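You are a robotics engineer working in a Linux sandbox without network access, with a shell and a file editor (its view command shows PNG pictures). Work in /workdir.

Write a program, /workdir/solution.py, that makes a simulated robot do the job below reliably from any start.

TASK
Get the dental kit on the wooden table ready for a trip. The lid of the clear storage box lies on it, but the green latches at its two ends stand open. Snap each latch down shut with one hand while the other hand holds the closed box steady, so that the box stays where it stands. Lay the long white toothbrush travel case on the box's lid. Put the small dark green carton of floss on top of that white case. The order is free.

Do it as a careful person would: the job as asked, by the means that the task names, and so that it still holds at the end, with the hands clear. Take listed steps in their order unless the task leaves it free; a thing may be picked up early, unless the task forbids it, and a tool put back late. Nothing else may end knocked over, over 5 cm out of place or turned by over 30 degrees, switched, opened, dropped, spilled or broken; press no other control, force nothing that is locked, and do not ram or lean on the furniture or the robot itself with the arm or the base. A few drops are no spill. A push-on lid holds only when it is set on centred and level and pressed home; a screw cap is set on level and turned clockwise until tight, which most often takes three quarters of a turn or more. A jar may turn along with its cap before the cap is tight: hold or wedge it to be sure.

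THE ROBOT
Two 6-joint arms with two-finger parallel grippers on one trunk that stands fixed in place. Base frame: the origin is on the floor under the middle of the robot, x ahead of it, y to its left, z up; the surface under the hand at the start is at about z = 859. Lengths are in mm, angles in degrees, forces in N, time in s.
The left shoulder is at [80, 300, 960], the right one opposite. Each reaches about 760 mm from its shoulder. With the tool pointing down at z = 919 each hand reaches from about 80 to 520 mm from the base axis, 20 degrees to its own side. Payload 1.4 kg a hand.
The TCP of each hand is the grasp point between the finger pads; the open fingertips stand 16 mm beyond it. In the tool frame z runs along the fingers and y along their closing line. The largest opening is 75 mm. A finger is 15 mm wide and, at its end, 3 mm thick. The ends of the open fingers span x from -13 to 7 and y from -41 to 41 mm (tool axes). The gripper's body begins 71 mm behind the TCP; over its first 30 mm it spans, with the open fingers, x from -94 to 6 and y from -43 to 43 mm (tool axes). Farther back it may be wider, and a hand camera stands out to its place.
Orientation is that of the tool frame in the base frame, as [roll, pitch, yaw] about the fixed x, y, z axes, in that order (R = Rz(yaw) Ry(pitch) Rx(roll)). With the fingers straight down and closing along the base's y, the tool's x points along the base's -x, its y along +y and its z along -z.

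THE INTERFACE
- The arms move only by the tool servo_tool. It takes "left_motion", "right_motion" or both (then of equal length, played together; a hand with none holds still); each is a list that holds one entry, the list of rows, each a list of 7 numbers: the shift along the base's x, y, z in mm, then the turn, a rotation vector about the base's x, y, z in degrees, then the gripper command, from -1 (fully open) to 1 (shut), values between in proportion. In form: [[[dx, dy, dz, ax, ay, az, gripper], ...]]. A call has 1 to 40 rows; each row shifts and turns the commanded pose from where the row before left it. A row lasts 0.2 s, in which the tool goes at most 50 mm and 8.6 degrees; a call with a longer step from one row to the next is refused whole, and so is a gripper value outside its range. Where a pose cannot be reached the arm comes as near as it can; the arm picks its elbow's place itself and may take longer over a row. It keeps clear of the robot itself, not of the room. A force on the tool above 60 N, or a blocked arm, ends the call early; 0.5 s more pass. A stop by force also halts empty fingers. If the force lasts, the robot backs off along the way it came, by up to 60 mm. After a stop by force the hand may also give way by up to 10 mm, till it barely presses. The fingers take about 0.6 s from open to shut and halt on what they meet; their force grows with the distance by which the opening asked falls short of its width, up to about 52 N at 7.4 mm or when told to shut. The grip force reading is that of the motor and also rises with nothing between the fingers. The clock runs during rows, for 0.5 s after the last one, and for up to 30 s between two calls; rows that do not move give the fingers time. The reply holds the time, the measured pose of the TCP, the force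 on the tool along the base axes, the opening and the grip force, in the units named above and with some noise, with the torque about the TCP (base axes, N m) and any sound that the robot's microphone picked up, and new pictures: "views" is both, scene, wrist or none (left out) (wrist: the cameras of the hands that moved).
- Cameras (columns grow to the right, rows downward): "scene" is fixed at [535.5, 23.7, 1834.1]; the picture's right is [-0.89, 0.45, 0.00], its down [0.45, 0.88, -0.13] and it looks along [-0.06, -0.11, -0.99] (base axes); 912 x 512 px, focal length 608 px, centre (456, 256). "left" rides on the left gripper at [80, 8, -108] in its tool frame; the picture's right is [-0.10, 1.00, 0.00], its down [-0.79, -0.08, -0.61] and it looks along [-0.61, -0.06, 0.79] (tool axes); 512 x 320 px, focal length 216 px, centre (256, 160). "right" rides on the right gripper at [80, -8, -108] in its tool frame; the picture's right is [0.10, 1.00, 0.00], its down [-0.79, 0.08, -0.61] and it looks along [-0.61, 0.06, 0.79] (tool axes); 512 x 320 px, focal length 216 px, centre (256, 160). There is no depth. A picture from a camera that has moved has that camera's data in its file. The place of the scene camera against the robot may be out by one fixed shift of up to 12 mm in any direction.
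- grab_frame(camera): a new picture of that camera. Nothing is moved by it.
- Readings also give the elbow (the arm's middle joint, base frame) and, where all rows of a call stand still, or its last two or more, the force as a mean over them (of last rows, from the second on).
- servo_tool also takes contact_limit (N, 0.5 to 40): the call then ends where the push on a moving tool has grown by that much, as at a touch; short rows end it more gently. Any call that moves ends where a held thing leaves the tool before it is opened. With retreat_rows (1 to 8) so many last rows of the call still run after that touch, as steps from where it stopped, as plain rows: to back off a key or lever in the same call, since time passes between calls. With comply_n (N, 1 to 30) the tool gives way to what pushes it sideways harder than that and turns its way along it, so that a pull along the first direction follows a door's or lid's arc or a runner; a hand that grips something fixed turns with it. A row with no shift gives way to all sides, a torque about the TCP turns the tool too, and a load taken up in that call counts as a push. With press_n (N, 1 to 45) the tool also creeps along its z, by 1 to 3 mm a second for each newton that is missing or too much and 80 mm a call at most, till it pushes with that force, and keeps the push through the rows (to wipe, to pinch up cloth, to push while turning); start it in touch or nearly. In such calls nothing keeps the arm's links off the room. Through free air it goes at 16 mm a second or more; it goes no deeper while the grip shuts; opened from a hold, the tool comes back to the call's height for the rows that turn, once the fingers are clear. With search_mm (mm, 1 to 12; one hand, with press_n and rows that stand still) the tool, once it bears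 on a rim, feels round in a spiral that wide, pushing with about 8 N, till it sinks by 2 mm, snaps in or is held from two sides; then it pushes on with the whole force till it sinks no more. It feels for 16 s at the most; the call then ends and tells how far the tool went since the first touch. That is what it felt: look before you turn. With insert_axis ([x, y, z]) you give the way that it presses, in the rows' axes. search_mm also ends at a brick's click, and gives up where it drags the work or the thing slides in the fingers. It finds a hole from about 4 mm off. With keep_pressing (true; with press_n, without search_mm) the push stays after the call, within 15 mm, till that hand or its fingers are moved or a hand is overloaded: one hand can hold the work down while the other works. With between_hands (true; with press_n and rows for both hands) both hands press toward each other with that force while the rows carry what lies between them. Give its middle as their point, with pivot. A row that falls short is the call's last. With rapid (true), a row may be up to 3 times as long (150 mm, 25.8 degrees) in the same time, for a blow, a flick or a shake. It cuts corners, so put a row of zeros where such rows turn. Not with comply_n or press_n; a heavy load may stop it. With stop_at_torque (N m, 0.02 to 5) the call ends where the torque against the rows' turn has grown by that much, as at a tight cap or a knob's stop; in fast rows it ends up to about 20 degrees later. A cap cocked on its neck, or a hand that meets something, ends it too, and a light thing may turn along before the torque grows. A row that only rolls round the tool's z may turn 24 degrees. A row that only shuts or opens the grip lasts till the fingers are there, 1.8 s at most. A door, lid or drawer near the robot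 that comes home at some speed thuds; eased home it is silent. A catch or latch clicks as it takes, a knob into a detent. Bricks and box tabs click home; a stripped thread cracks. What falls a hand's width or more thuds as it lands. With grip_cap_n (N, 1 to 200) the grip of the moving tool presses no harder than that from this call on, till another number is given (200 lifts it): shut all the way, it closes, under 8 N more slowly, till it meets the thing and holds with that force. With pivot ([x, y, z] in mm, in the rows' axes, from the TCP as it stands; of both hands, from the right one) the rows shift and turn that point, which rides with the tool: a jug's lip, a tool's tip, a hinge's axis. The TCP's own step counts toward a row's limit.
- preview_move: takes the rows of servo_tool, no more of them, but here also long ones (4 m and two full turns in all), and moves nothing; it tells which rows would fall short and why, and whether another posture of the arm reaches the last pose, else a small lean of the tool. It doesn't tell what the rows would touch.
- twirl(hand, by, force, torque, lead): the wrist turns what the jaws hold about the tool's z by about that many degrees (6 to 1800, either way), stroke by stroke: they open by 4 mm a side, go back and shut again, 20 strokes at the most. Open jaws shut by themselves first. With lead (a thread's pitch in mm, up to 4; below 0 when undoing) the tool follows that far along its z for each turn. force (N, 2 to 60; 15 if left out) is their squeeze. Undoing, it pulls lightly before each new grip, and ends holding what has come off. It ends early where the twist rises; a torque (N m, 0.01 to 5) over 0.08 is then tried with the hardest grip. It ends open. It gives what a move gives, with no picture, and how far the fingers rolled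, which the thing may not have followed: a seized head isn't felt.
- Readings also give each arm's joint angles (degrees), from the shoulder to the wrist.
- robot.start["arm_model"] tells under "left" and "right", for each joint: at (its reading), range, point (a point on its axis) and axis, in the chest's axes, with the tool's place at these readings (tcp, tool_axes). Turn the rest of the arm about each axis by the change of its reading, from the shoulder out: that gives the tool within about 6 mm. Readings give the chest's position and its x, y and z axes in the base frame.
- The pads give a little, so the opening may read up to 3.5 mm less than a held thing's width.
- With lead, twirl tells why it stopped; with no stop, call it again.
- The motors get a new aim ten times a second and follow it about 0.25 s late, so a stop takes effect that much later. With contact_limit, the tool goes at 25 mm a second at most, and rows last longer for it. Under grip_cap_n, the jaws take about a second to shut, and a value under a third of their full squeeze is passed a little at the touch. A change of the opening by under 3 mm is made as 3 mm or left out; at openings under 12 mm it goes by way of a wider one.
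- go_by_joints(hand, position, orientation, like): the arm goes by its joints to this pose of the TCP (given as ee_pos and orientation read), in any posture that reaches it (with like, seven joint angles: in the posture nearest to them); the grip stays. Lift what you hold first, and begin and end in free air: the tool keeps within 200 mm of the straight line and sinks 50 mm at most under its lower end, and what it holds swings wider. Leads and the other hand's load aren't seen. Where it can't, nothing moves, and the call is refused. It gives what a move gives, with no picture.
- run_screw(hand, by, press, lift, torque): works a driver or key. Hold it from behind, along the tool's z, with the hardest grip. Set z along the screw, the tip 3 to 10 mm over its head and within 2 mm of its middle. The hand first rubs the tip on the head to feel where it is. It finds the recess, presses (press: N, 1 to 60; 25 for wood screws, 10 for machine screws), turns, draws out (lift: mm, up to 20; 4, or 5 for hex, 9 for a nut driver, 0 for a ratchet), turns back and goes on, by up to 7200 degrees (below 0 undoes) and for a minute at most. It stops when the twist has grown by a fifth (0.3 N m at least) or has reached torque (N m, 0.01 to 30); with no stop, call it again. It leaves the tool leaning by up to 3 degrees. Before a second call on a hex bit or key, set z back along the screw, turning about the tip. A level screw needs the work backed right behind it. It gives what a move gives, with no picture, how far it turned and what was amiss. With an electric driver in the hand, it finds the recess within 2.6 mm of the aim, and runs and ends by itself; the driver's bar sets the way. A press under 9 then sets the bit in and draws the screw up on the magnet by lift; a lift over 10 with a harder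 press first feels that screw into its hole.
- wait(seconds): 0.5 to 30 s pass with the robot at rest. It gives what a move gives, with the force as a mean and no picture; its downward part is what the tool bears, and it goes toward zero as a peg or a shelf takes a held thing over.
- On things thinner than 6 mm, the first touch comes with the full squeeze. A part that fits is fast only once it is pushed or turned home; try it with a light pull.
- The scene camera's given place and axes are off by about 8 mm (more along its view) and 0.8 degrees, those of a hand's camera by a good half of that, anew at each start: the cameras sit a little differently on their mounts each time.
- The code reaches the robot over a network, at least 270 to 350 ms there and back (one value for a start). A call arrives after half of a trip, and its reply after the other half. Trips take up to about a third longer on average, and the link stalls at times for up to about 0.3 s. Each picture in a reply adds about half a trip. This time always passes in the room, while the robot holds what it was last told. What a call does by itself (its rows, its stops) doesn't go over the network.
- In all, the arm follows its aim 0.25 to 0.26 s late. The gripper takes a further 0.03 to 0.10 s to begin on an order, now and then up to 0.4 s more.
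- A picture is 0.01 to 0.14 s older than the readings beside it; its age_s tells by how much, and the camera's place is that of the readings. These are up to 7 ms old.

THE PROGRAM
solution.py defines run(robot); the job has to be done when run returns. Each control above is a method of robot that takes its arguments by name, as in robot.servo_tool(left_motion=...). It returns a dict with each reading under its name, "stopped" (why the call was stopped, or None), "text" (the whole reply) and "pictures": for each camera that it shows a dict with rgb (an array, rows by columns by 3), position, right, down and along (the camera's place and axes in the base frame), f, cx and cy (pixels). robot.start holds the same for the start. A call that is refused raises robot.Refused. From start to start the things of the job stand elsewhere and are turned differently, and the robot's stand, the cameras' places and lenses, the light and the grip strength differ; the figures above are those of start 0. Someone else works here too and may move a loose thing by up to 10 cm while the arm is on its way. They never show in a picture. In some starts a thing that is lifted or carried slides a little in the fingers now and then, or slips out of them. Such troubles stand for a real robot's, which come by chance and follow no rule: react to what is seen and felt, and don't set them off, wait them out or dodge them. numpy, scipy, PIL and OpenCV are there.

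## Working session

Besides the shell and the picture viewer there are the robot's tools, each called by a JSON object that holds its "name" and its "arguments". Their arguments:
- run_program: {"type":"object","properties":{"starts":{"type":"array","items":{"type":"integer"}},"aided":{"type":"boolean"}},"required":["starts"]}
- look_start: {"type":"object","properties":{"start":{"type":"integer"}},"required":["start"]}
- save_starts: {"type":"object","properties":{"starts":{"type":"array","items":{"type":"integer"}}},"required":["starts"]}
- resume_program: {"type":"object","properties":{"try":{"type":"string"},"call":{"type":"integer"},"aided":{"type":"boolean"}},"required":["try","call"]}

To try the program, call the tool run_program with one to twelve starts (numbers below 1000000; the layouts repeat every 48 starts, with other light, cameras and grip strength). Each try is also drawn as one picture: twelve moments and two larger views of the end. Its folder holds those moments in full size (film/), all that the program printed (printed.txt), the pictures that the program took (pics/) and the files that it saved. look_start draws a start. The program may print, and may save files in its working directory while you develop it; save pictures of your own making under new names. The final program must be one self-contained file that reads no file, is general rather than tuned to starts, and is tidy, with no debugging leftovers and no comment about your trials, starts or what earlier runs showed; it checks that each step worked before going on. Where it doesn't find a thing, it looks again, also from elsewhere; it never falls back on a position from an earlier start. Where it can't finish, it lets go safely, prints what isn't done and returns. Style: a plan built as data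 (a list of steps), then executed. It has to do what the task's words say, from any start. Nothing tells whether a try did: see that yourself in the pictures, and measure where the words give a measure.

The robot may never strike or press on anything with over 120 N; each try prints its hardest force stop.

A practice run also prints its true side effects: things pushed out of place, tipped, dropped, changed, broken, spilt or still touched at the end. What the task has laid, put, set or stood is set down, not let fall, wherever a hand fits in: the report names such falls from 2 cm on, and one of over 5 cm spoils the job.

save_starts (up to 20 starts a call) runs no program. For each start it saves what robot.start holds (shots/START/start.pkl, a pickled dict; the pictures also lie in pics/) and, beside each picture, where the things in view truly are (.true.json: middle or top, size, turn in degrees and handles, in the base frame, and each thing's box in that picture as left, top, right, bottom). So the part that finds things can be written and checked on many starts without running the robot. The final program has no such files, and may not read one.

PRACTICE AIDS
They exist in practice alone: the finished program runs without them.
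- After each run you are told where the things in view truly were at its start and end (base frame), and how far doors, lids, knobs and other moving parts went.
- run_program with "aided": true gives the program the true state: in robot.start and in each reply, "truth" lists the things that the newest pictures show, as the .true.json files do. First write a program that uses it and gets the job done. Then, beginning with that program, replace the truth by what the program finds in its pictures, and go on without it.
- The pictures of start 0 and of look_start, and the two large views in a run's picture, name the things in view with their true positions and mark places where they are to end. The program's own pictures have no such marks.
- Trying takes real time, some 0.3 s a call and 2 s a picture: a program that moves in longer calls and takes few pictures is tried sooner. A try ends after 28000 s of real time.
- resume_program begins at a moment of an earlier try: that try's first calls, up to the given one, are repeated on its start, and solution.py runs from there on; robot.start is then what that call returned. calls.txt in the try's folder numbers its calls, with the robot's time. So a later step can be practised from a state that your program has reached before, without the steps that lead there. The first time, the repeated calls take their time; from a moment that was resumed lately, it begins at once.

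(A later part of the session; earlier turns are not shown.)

```bash
cd /workdir && cat src/c_motion.py; cat dev/hook.py
```

```text
# ---------------------------------------------------------------- choosing poses

ROUGH_HAND = np.array([(0, 0, 4, 14), (-12, 0, -22, 28), (-22, 0, -66, 40), (-68, 36, -66, 34), (-68, -36, -66, 34),
                       (-44, 0, -122, 38), (40, 0, -122, 20), (88, 0, -119, 28)], float)
ELBOW_ROOM = np.r_[np.zeros(len(ROUGH_HAND) + 4), 10, 20, 30, 30, 20]   # which the robot keeps free of the other arm
TRUNK = np.array([20.0, 0, 700]), np.eye(3), np.array([240.0, 900, 220])
FIRM_PUSH = 32                         # the push on a latch that poses are chosen for
TIP_HALF = np.array([5.3, 1.5, 2])     # half the size of a fingertip
PICK_BACKOFF = (90, 35, 0)      # along the fingers: the far look, the near look, the grasp


def leaning(rows):
    """Tool axes from rows of (lean about x, lean about y, roll)."""
    return spin(rows[..., :3] * [1, 1, 0]) @ rot(Z, rows[..., 2]) @ DOWN


def latch_forces(outward, push, share=1):
    """The pushing and the holding hand's forces. The holder bears down hard, so that neither its own tip
    nor the box slides, and shares the push with the table."""
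    hold, against = min(20 + 1.4 * push, 48), share * np.interp(push, (7, 30, 50), (0, 18, 27))
    return -push * (outward + 0.2 * Z), against * outward - np.sqrt(hold ** 2 - against ** 2) * Z


@dataclass
class Latching:
    """How the hands share the work on a latch."""
    latch: str
    pusher: str
    holder: str
    finger: int                 # 0 for both together, 1 or -1 for one of the open ones
    push: np.ndarray            # the pusher's leaning and its shift along the hinge
    hold: np.ndarray            # the holder's leaning and its place from the hinge


class Planner:
    """Chooses true joint angles that reach a goal with room to spare."""

    def __init__(self, world):
        self.world, self.arms = world, world.arms
        self.wariness = 0       # further room between the arms

    def strain(self, hand, q, margin=8):
        """Cost of coming near the joints' limits."""
        arm, reading = self.arms[hand], q - self.world.joint_error(hand)
        left = np.minimum(reading - arm.low, arm.high - reading)
        return (0.1 * over(margin - left) ** 2 + 20 * over(-left)).sum(-1)

    def gaps(self, hand, q, balls, but=()):
        """The arm's distance from the table, from the robot's trunk and from each thing."""
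        centres, radii = self.arms[hand].balls(q, balls)
        distances = [centres[..., 2] - self.world.top("table")]
        distances += [block_distance(centres, block) for block in (TRUNK, *self.world.obstacles(but).values())]
        return np.stack([(distance - radii).min(-1) for distance in distances], -1)

    def arm_gap(self, hand, q, other_q):
        own, own_radii = self.arms[hand].balls(q, ROUGH_HAND)
        other, radii = self.arms[OTHER[hand]].balls(other_q, ROUGH_HAND)
        between = cdist(own.reshape(-1, 3), other.reshape(-1, 3)) - np.resize(radii + ELBOW_ROOM, other.size // 3)
        return (between.min(-1).reshape(own.shape[:-1]) - own_radii - ELBOW_ROOM).min(-1) - self.wariness

    def crowding(self, hand, q, balls, but=()):
        """Cost of a working pose near the table or near things; the fingertips may go nearer than the rest."""
        tips = balls[:, 2] > -20
        near, rest = self.gaps(hand, q, balls[tips], but), self.gaps(hand, q, balls[~tips], but)
        return (over(9 - near[..., 1:]) ** 2).sum(-1) + 0.5 * (over(12 - rest) ** 2).sum(-1)

    def load(self, hand, opening):
        """The balls of a hand together with points over what it holds."""
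        balls = hand_balls(opening)
        for name, thing in self.world.things.items():
            if thing.support == hand:
                origin, axes, size = self.world.block(name)
                points = np.vstack([BRICK * size * [1, share, 1] for share in (0.15, 0.45, 0.75, 1)])
                balls.append(np.c_[placed(points, origin, axes), np.zeros(len(points))])
        return np.vstack(balls)

    def route(self, hand, start, goal, opening, other_q):
        """A smooth path of joint angles that keeps away from the things and from the other arm."""
        arm, balls = self.arms[hand], self.load(hand, opening)
        way, error = np.linspace(0, 1, 15)[:, None], self.world.joint_error(hand)
        line = start + (arm.within_reach(goal - error) + error - start) * way ** 2 * (3 - 2 * way)

        def paths(rows):
            return line + 3 * way * (1 - way) * ((1 - way) * rows[..., None, :6] + way * rows[..., None, 6:])

        def gaps(q):
            return np.concatenate([self.gaps(hand, q, balls), self.arm_gap(hand, q, other_q)[..., None]], -1)

        def cost(rows):
            q = paths(rows)
            length = norm(np.diff(arm.pose(q)[0], axis=-2)) + 2 * norm(np.diff(q, axis=-2))
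            return (over(wanted - gaps(q)) ** 2).sum((-1, -2)) + self.strain(hand, q).sum(-1) + 0.5 * length.sum(-1)

        free, tcp = gaps(line), arm.pose(line)[0]
        wanted = np.minimum(32, np.minimum(*(free[k] + 0.35 * norm(tcp - tcp[k])[:, None] for k in (0, -1))))
        if (free > wanted - 3).all():
            return line
        path = paths(minimise(cost, np.zeros(12), np.tile([25, 35, 35, 35, 25, 25], 2), 240, 10)[0])
        if (gaps(path) < np.minimum(free[[0, -1]].min(0), 5) - 4).any():
            raise Trouble(f"no free way for the {hand} hand")
        return path

    def view(self, hand, points, other_q, distance, seen_from=()):
        """A pose from which the hand's camera has these points in view, away from earlier viewpoints."""
        arm, (mount, mount_axes) = self.arms[hand], self.world.mounts[hand]

        def cost(q):
            tcp, axes = arm.pose(q)
            eye = tcp + axes @ mount
            local = (points - eye[:, None]) @ axes @ mount_axes
            across, down = np.degrees([abs(np.arctan2(local[..., 0], local[..., 2])),
                                       np.arctan2(local[..., 1], local[..., 2])])
            hidden = over(across, 42) + over(abs(down), 30) + over(np.minimum(down + 9, 34 - across + 0.4 * down))
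            sight = eye - points.mean(0)
            return ((hidden ** 2).mean(-1) + ((norm(sight) - distance) / 20) ** 2 + 40 * (1 - unit(sight)[:, 2])
                    + sum(over(160 - norm(eye - earlier)) ** 2 / 300 for earlier in seen_from) + self.strain(hand, q, 12)
                    + (over(65 - self.gaps(hand, q, self.load(hand, 75))) ** 2).sum(-1)
                    + over(60 - self.arm_gap(hand, q, other_q)) ** 2 + 15 * (1 + axes[:, 2, 2]) + (q[:, 5] / 50) ** 2)

        return minimise(cost, [20, 15, 85, 30, 90, 0], [45, 50, 55, 52, 45, 100])[0]

    def latch_stroke(self, hand, latch, finger, rows, depth=20, overshoot=0):
        """Joint angles that take a fingertip from above an open latch round with it till it is down.
        rows: leaning and shift along the hinge."""
        origin, axes = self.world.hinge(latch)
        tool = leaning(rows)[..., None, :, :]
        way = np.array([(0, 16, 30), (0, 16, 30), (0, 17, 10), (0, 16.5, -6), (0, 14, 3 - depth),
                        (0, LATCH_PLATE[1][2] - overshoot, -depth)])
        tips = origin + (way + rows[..., None, 3:] * X) @ axes.T
        tips[..., :1, :] += 22 * (Z - tool[..., 2])
        corner = fingertip(finger) - TIP_HALF * np.tanh(4 * axes[:, 1] @ tool)
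        return self.arms[hand].solve(tips - apply(tool, corner), tool)

    def lid_touch(self, hand, latch, rows):
        """Joint angles that bring the shut fingertips down on the lid; rows: leaning and place from the hinge."""
        origin, axes = self.world.hinge(latch)
        tool = leaning(rows)[..., None, :, :]
        tips = origin + rows[..., None, 3:] @ axes.T[:2] + np.outer(np.array([40, 18, 0]) + HINGE_INSET[1] + 3, Z)
        return self.arms[hand].solve(tips - tool @ fingertip(0), tool)

    def touch_cost(self, hand, latch, finger, q, force):
        """Cost of strokes q that end with a fingertip, and nothing else, pushing on the box."""
        arm, balls, tip = self.arms[hand], np.vstack(hand_balls(75 * abs(finger))), fingertip(finger)
        tcp, tool = arm.pose(q[:, -1])
        centres = placed(balls[:, :3], tcp, tool)
        origin, axes, size = self.world.block("box")
        tub, lid = (origin, axes, size - 10 * Y), (origin + (size[2] - 11) * Z, axes, np.r_[size[:2] + [10, 0], 11])
        from_box = np.minimum(block_distance(centres, tub), block_distance(centres, lid)) - balls[:, 3]
        from_latch = block_distance(centres, self.world.plate(latch, 0)) - balls[:, 3]
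        higher = centres[..., 2] - (tcp + tool @ tip)[:, 2:]
        too_near = np.maximum(np.minimum(0.12 * norm(balls[:, :3] - tip) - 1, 10) - from_box,
                              np.minimum(0.2 * higher - 0.5, 10) - from_latch)
        return (self.strain(hand, q).max(-1) + 0.2 * self.strain(hand, arm.pushing(q[:, -1], tip, force), 3)
                + 100 * over(arm.wind_up(q[:, -1], tip, force), 0.7) ** 2
                + 3 * over(too_near).max(-1) ** 2 + 15 * (1 + tool[:, 2, 2])
                + self.crowding(hand, q[:, -1], balls, ("box", latch)))

    def latch_push(self, hand, latch, finger, other_q):
        """The best way for this finger to push a latch, leaving room for the other arm: cost and row."""
        force = latch_forces(self.world.hinge(latch)[1][:, 1], FIRM_PUSH)[0]

        def cost(rows):
            q = self.latch_stroke(hand, latch, finger, rows)
            return (self.touch_cost(hand, latch, finger, q, force) + (rows[:, 3] / 12) ** 2 + 5 * abs(finger)
                    + 0.15 * over(50 - self.arm_gap(hand, q[:, ::5], other_q)).max(-1))

        return minimise(cost, np.zeros(4), [85, 85, 180, 24], 3000, 10)[::-1]

    def box_hold(self, hand, latch, line, other_q, other_aim):
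        """The best way to hold the box against a push at this place along the hinge: cost and row.
        The other arm goes through other_q and is commanded as far as other_aim."""
        force = latch_forces(self.world.hinge(latch)[1][:, 1], FIRM_PUSH)[1]

        def cost(rows):
            q = self.lid_touch(hand, latch, rows)
            aim = self.arms[hand].pushing(q[:, -1], fingertip(0), force)
            return (self.touch_cost(hand, latch, 0, q, force) + 0.02 * over(20 - self.arm_gap(hand, aim, other_aim)) ** 2
                    + 0.3 * over(30 - self.arm_gap(hand, q[:, ::2], other_q)).max(-1) ** 2
                    + 1000 * over(abs(leaning(rows)[:, 2, 1]), 0.4) ** 2      # one fingertip alone would dig into the lid
                    + ((rows[:, 3] - line) / 12) ** 2 + ((rows[:, 4] + 165) / 30) ** 2)

        return minimise(cost, [0, 0, 0, 0, -155], [65, 65, 180, 50, 65], 3000)[::-1]

    def latching(self, latch):
        """The best way to share a latch between the hands."""
        force, ways = latch_forces(self.world.hinge(latch)[1][:, 1], FIRM_PUSH)[0], []
        for pusher, holder in OTHER.items():
            unhindered = self.lid_touch(holder, latch, self.box_hold(holder, latch, 0, PARKED, PARKED)[1])[-1]
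            (cost, push), finger = min(((self.latch_push(pusher, latch, finger, unhindered), finger)
                                        for finger in (0, 1, -1)), key=lambda way: way[0][0])
            stroke = self.latch_stroke(pusher, latch, finger, push)
            aim = self.arms[pusher].pushing(stroke[-1], fingertip(finger), force)
            hold_cost, hold = self.box_hold(holder, latch, push[3], stroke[[0, 2, -1]], aim)
            ways.append((cost + 0.5 * hold_cost, Latching(latch, pusher, holder, finger, push, hold)))
        return min(ways, key=lambda way: way[0])[1]

    def setting_down(self, hand, target, grip, rows, heights, tilt=0):
        """Joint angles that hold a thing at these heights over a target, its far side tilted up by so much.
        grip: the thing's foot and axes in the tool frame; rows: (across, along, turn) on the target."""
        origin, axes, size = self.world.block(target)
        tool = rot(Z, heading(axes[:, 0]) + rows[..., 2]) @ np.swapaxes(grip[1], -1, -2)
        tool = rot(unit(np.cross(origin - self.arms[hand].base, Z)), tilt) @ tool
        tcp = origin + rows[..., :2] @ axes.T[:2] + size[2] * Z - apply(tool, grip[0])
        return self.arms[hand].solve(tcp[..., None, :] + np.outer(heights, Z), tool[..., None, :, :])

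    def setting_cost(self, hand, name, target, grip, rows, balls):
        q = self.setting_down(hand, target, grip, rows, (30, 0))
        cost = self.strain(hand, q).max(-1) + self.crowding(hand, q[:, 1], balls[balls[:, 2] < -20], (name,))
        askew = abs((rows[:, 2] + 90) % 180 - 90)
        if target != "box":
            return cost + (askew / 25) ** 2 + (rows[:, 1] / 15) ** 2
        origin, axes, _ = self.world.block(target)
        from_other = norm((origin + rows[:, :2] @ axes.T[:2] - self.arms[OTHER[hand]].base)[:, :2])
        return (cost + (askew / 12) ** 2 + (rows[:, 0] / 10) ** 2 + (rows[:, 1] / 10) ** 2
                + (over(from_other, 540) / 20) ** 2)

    def setting(self, hand, name, target):
        """The best row for setting down what the hand holds."""
        origin, axes, size = self.world.block(name)
        balls = np.vstack(hand_balls(min(abs(axes[1]) @ size + 20, 75)))
        return minimise(lambda rows: self.setting_cost(hand, name, target, (origin, axes), rows, balls),
                        [0, 0, 0], LEEWAY[target], 1000)[0]

    def lowering(self, hand, name, target, row, heights):
        """Joint angles that hold what is in the hand over its target, as level as the arm's reach allows."""
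        tilts = np.arange(0, 12, 0.5)
        ways = self.setting_down(hand, target, self.world.block(name), row, heights, tilts)
        return ways[np.argmin(self.strain(hand, ways).max(-1) + tilts ** 2 / 2)]

    def grip(self, name, quarter, rows):
        """A thing's foot and axes in the tool frame, and the opening that goes round it.
        rows: (tilt about the closing line, roll and turn against the thing, shift along the thing)."""
        size = self.world.block(name)[2]
        tool = rot(Z, 90 * quarter + rows[..., 2]) @ rot(X, rows[..., 1]) @ rot(Y, rows[..., 0]) @ DOWN
        width = size[1 - quarter % 2]
        opening = min(width + 26, 75)
        height = 4.5 + 5.5 * abs(tool[..., 2, 0]) + over(opening / 2 * abs(tool[..., 2, 1]), 2.5)
        middle = rows[..., 3:4] * Y * (size[1] > 70) + size[2] / 2 * Z
        tip = middle + tool[..., 2] * ((height - size[2] / 2) / tool[..., 2, 2])[..., None]
        axes = np.swapaxes(tool, -1, -2)
        return (FINGER[0, 0] * Z - apply(axes, tip), axes), opening

    def taking(self, hand, name, grip):
        """Joint angles that approach a thing and end with it at this place in the tool frame."""
        origin, axes, _ = self.world.block(name)
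        tool = (axes @ np.swapaxes(grip[1], -1, -2))[..., None, :, :]
        return self.arms[hand].solve(origin - apply(tool, grip[0][..., None, :] + np.outer(PICK_BACKOFF, Z)), tool)

    def transfer(self, hand, name, target, quarter):
        """The best grasp from one side that also lets the hand set the thing on its target: cost and row."""
        def cost(rows):
            grip, opening = self.grip(name, quarter, rows)
            balls, q = np.vstack(hand_balls(opening)), self.taking(hand, name, grip)
            return (self.strain(hand, q).max(-1) + self.crowding(hand, q[:, 1:], balls, (name,)).max(-1)
                    + self.crowding(hand, q[:, 2], balls[balls[:, 2] < -70])
                    + self.setting_cost(hand, name, target, grip, rows[:, 4:], balls)
                    + ((rows[:, :4] / [18, 150 / opening, 3, 12]) ** 2).sum(-1) + opening / 5)

        row, least = minimise(cost, np.zeros(7), [55, 22, 18, 60, *LEEWAY[target]], 2400, 10)
        return least, row


# ---------------------------------------------------------------- moving

class Body:
    """Drives the arms by joint angles; keeps the newest readings, and whether the last move made a click."""
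    FRICTION = np.array([0.17, 0.73, 0.45, 0.32, 0.3, 0.24])    # degrees by which a moving joint trails

    def __init__(self, robot):
        self.robot, self.clicked = robot, False
        self.arms = {hand: Arm(hand, robot.start) for hand in HANDS}
        shots = self.read(robot.start)
        self.world = World(self.arms, shots)
        for hand in HANDS:
            self.world.observe(shots[hand])
        self.command, self.adrift = dict(self.joints), set()
        self.aim = dict.fromkeys(HANDS, 75)
        self.lead = {hand: np.zeros(6) for hand in HANDS}

    def read(self, reply):
        self.joints = {hand: np.delete(np.array(reply[hand + "_joint angles"], float), 2) for hand in HANDS}
        self.openings = {hand: reply[hand + "_gripper_width"] for hand in HANDS}
        self.clicked |= any(line.startswith("heard") and "click" in line for line in reply["text"].splitlines())
        return {camera: Shot(camera, picture, self.joints, self.openings)
                for camera, picture in (reply.get("pictures") or {}).items()}

    def true(self, hand):
        return self.joints[hand] + self.world.joint_error(hand)

    def place(self, hand):
        return self.arms[hand].pose(self.true(hand))[0]

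    def anchor(self, hand):
        """Rows are relative, so after a stop the commanded pose has to be made known again."""
        tcp, axes = self.arms[hand].pose(self.command[hand])
        try:
            reply = self.robot.go_by_joints(hand=hand, position=tcp.tolist(), like=np.insert(self.command[hand], 2, 0).tolist(),
                                            orientation=Rotation.from_matrix(axes).as_euler("xyz", degrees=True).tolist())
        except self.robot.Refused:
            return
        self.read(reply)
        if reply["stopped"]:
            self.command[hand] = self.joints[hand]
        else:
            self.adrift.remove(hand)

    def drive(self, commands, step=30, rest=0, and_back=False, **options):
        """Send the hands through lists of commanded joint angles, by at most step mm a row, and rest for some rows."""
        for hand in sorted(self.adrift):
            self.anchor(hand)
        self.clicked = False
        paths = {hand: np.vstack([self.command[hand], np.clip(path, self.arms[hand].low - [0, 0, 4, 0, 0, 0] + 0.5,
                                                              self.arms[hand].high - 0.5)])
                 for hand, path in commands.items()}

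        def rows(hand, q):
            tcp, axes = self.arms[hand].pose(q)
            turns = Rotation.from_matrix(axes[1:] @ np.swapaxes(axes[:-1], 1, 2)).as_rotvec()
            return np.c_[np.diff(tcp, axis=0), np.degrees(turns), np.full(len(turns), 1 - self.aim[hand] / 37.5)]

        def along(path, marks):
            return np.stack([np.interp(marks, np.arange(len(path)), column) for column in path.T], -1)

        count = len(next(iter(paths.values())))
        marks = np.linspace(0, count - 1, 20 * count - 19)
        fine = np.array([rows(hand, along(path, marks)) for hand, path in paths.items()])
        need = np.maximum(norm(fine[..., :3]) / step, norm(fine[..., 3:6]) / min(7.5, step / 2)).max(0)
        run = np.r_[0, np.cumsum(need + 1e-9)]
        marks = np.interp(np.linspace(0, run[-1], int(run[-1]) + 2), run, marks)
        marks = np.r_[marks, [marks[-1]] * rest, marks[-2::-1] if and_back else []]
        for first in range(0, len(marks) - 1, 40):
            pieces = {hand: along(path, marks[first:first + 41]) for hand, path in paths.items()}
            reply = self.robot.servo_tool(**{hand + "_motion": [rows(hand, q).tolist()] for hand, q in pieces.items()},
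                                          **options)
            shots = self.read(reply)
            if reply["stopped"] or "out of reach" in reply["text"]:
                self.command.update({hand: self.joints[hand] for hand in paths})
                self.adrift.update(paths)
                raise Trouble(f"a move ended early ({reply['stopped'] or 'out of reach'})")
            self.command.update({hand: q[-1] for hand, q in pieces.items()})
        return shots

    def follow(self, hand, path, step=30, within=None):
        """Move through true joint angles, then correct till within so many mm."""
        arm, correction = self.arms[hand], 0
        path = arm.within_reach(np.atleast_2d(path) - self.world.joint_error(hand))
        for _ in range(3):
            commands, last = [], self.joints[hand]
            for q in path:
                moving = abs(q - last) > 0.08
                self.lead[hand] = lead = np.where(moving, np.sign(q - last) * self.FRICTION, self.lead[hand])
                commands += ([] if commands else [last + lead]) + [q + lead + correction]
                last = np.where(moving, q, last)
            self.drive({hand: commands}, step, rest=1)
            if within is None or norm(arm.pose(path[-1])[0] - arm.pose(self.joints[hand])[0]) < within:
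                return
            path, correction = path[-1:], correction + 0.5 * (path[-1] - self.joints[hand])

    def pressing(self, hand, finger, force, utmost=0.65):
        """The command under which a fingertip pushes on what it touches, within this share of the widest lead."""
        arm, q, tip = self.arms[hand], self.joints[hand], fingertip(finger)
        return {hand: [arm.pushing(q, tip, force / max(1, arm.wind_up(q, tip, force) / utmost))]}

    def fingers(self, hand, opening, force=200):
        self.aim[hand] = min(opening, 75)
        self.drive({hand: [self.command[hand]]}, rest=3, grip_cap_n=force)

    def shoot(self, camera):
        hand = camera if camera in HANDS else HANDS[0]
        return self.drive({hand: [self.command[hand]]}, views="wrist" if camera in HANDS else "scene")[camera]

# ---- dev hook
import pickle, copy, time, traceback
_run=run
def run(robot):
    np.set_printoptions(suppress=True,precision=1,linewidth=250)
    L=open('log.txt','w'); D=[]; T={}; N=[0]; W=[None]; B=[None]; MV=[]
    def say(*a): print(*a,file=L,flush=True)
    def note(r):
        t=r.get('truth')
        if t:
            if isinstance(t,dict): t=t.get('things',t)
            T.update({x['name']:x for x in t})
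        for p in (r.get('pictures') or {}).values(): p['call']=N[0]
    class Proxy:
        start=robot.start; Refused=robot.Refused
        def __getattr__(s,k):
            def f(**kw):
                r=getattr(robot,k)(**kw); N[0]+=1; note(r)
                ex=[l for l in r['text'].split('\n') if l.startswith('heard') or 'reach' in l or 'stopp' in l or 'itself' in l]
                if ex or r['stopped']: say('   #%d'%N[0],r['stopped'],ex)
                MV.append((N[0],kw,{k:v for k,v in r.items() if k not in('pictures','truth')}))
                return r
            return f
    note(robot.start)
    def wrap(cls,name,before=None,after=None):
        f=getattr(cls,name)
        def g(s,*a,**k):
            if before: before(s,*a,**k)
            r=f(s,*a,**k)
            if after: after(r,s,*a,**k)
            return r
        setattr(cls,name,g)
    def meta(r,s,camera,picture,*a): s.meta={k:v for k,v in picture.items() if k!='rgb'}
    wrap(Shot,'__init__',None,meta)
    wrap(Body,'__init__',lambda s,*a:B.__setitem__(0,s))
    F=[]
    def snap(w): return w.mean.copy(),w.covariance.copy(),copy.deepcopy({k:vars(t) for k,t in w.things.items()})
    def pre(kind):
        def f(w,*a,**k):
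            W[0]=w; F.clear(); sh=[x for x in a if isinstance(x,Shot)][0]
            D.append(dict(kind=kind,args=[x for x in a if x is not sh],kw=k,shot=(sh.camera,sh.meta,sh.joints,sh.openings),before=snap(w),truth=dict(T),mounts=w.mounts))
        return f
    def post(r,w,*a,**k):
        d=D[-1]; d['after']=snap(w); c=d['shot'][0]; j=''
        if c in HANDS: j=w.tool(c,d['shot'][2])[0]-w.tool(c,d['shot'][2],d['before'][0])[0]
        say('  ',len(D)-1,d['kind'],'#%d'%d['shot'][1]['call'],c,d['args'],j,*(F if d['kind']!='find' else sorted([f for f in F if '!' not in f],key=lambda f:int(f[3:].split('/')[0]))[-2:]),r if d['kind']=='find' else '')
    wrap(World,'observe',pre('observe'),post); wrap(World,'find',pre('find'),post)
    wrap(World,'fit',None,lambda f,w,n,s,*a:f and F.append('%s%s%.0f/%.0f/%.0f'%(n[:2],' ' if f.good() else '!',f.share*100,f.cover*100,f.surprise)))
    for n in('survey','shut_latch','put','withdraw','make_safe','search','release'):
        if hasattr(Job,n): wrap(Job,n,lambda s,*a,n=n,**k:say(n,a,'#%d'%N[0],'cpu %.0f'%time.process_time()))
    wrap(Job,'check_held',lambda s,h,n:say('   width',s.body.openings[h],'#%d'%N[0]))
    wrap(Planner,'transfer',None,lambda r,s,*a:r[0]<300 and say('   plan',a,round(r[0]),r[1]))
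    wrap(Planner,'latching',None,lambda r,s,*a:say('   plan',*vars(r).values()))
    wrap(Trouble,'__init__',lambda s,*a:say('TROUBLE',*a,'#%d'%N[0]))
    def fol(r,s,h,path,step=30,within=None,free=True):
        if step<=18: say('   go',h,'#%d'%N[0],'err',s.arms[h].pose(s.true(h))[0]-s.arms[h].pose(np.atleast_2d(path)[-1])[0],'F',np.array(MV[-1][2][h+'_force']))
    wrap(Body,'follow',None,fol)
    WAY=[None]
    wrap(Body,'fingers',None,lambda r,s,h,o,f=200:f<200 and say('   fingers',round(o),s.openings[h],MV[-1][2].get(h+'_grasp_force')))
    def sn(s,way): WAY[0]=way
    wrap(Job,'snap_latch',sn)
    def lv(s,way): WAY[0]=None
    wrap(Job,'leave_latch',lv)
    def rd(r,s,reply):
        way=WAY[0]
        if way:
            o,A=s.world.hinge(way.latch); out=[]
            for h,f in((way.pusher,way.finger),(way.holder,0)):
                p,R=s.world.tool(h,s.joints); out+=[(p+R@(fingertip(f)-(h==way.pusher)*TIP_HALF*np.tanh(4*A[:,1]@R))-o)@A,(np.array(reply[h+'_force'])@A).round().astype(int)]
            say('   push #%d'%N[0],*out)
    wrap(Body,'read',None,rd)
    try: _run(Proxy())
    except Exception: say(traceback.format_exc()); raise
    finally:
        say('END #%d'%N[0],'cpu %.0f'%time.process_time()); pickle.dump((D,MV,{k:v for k,v in robot.start.items() if k!='pictures'}),open('dbg.pkl','wb'))
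```

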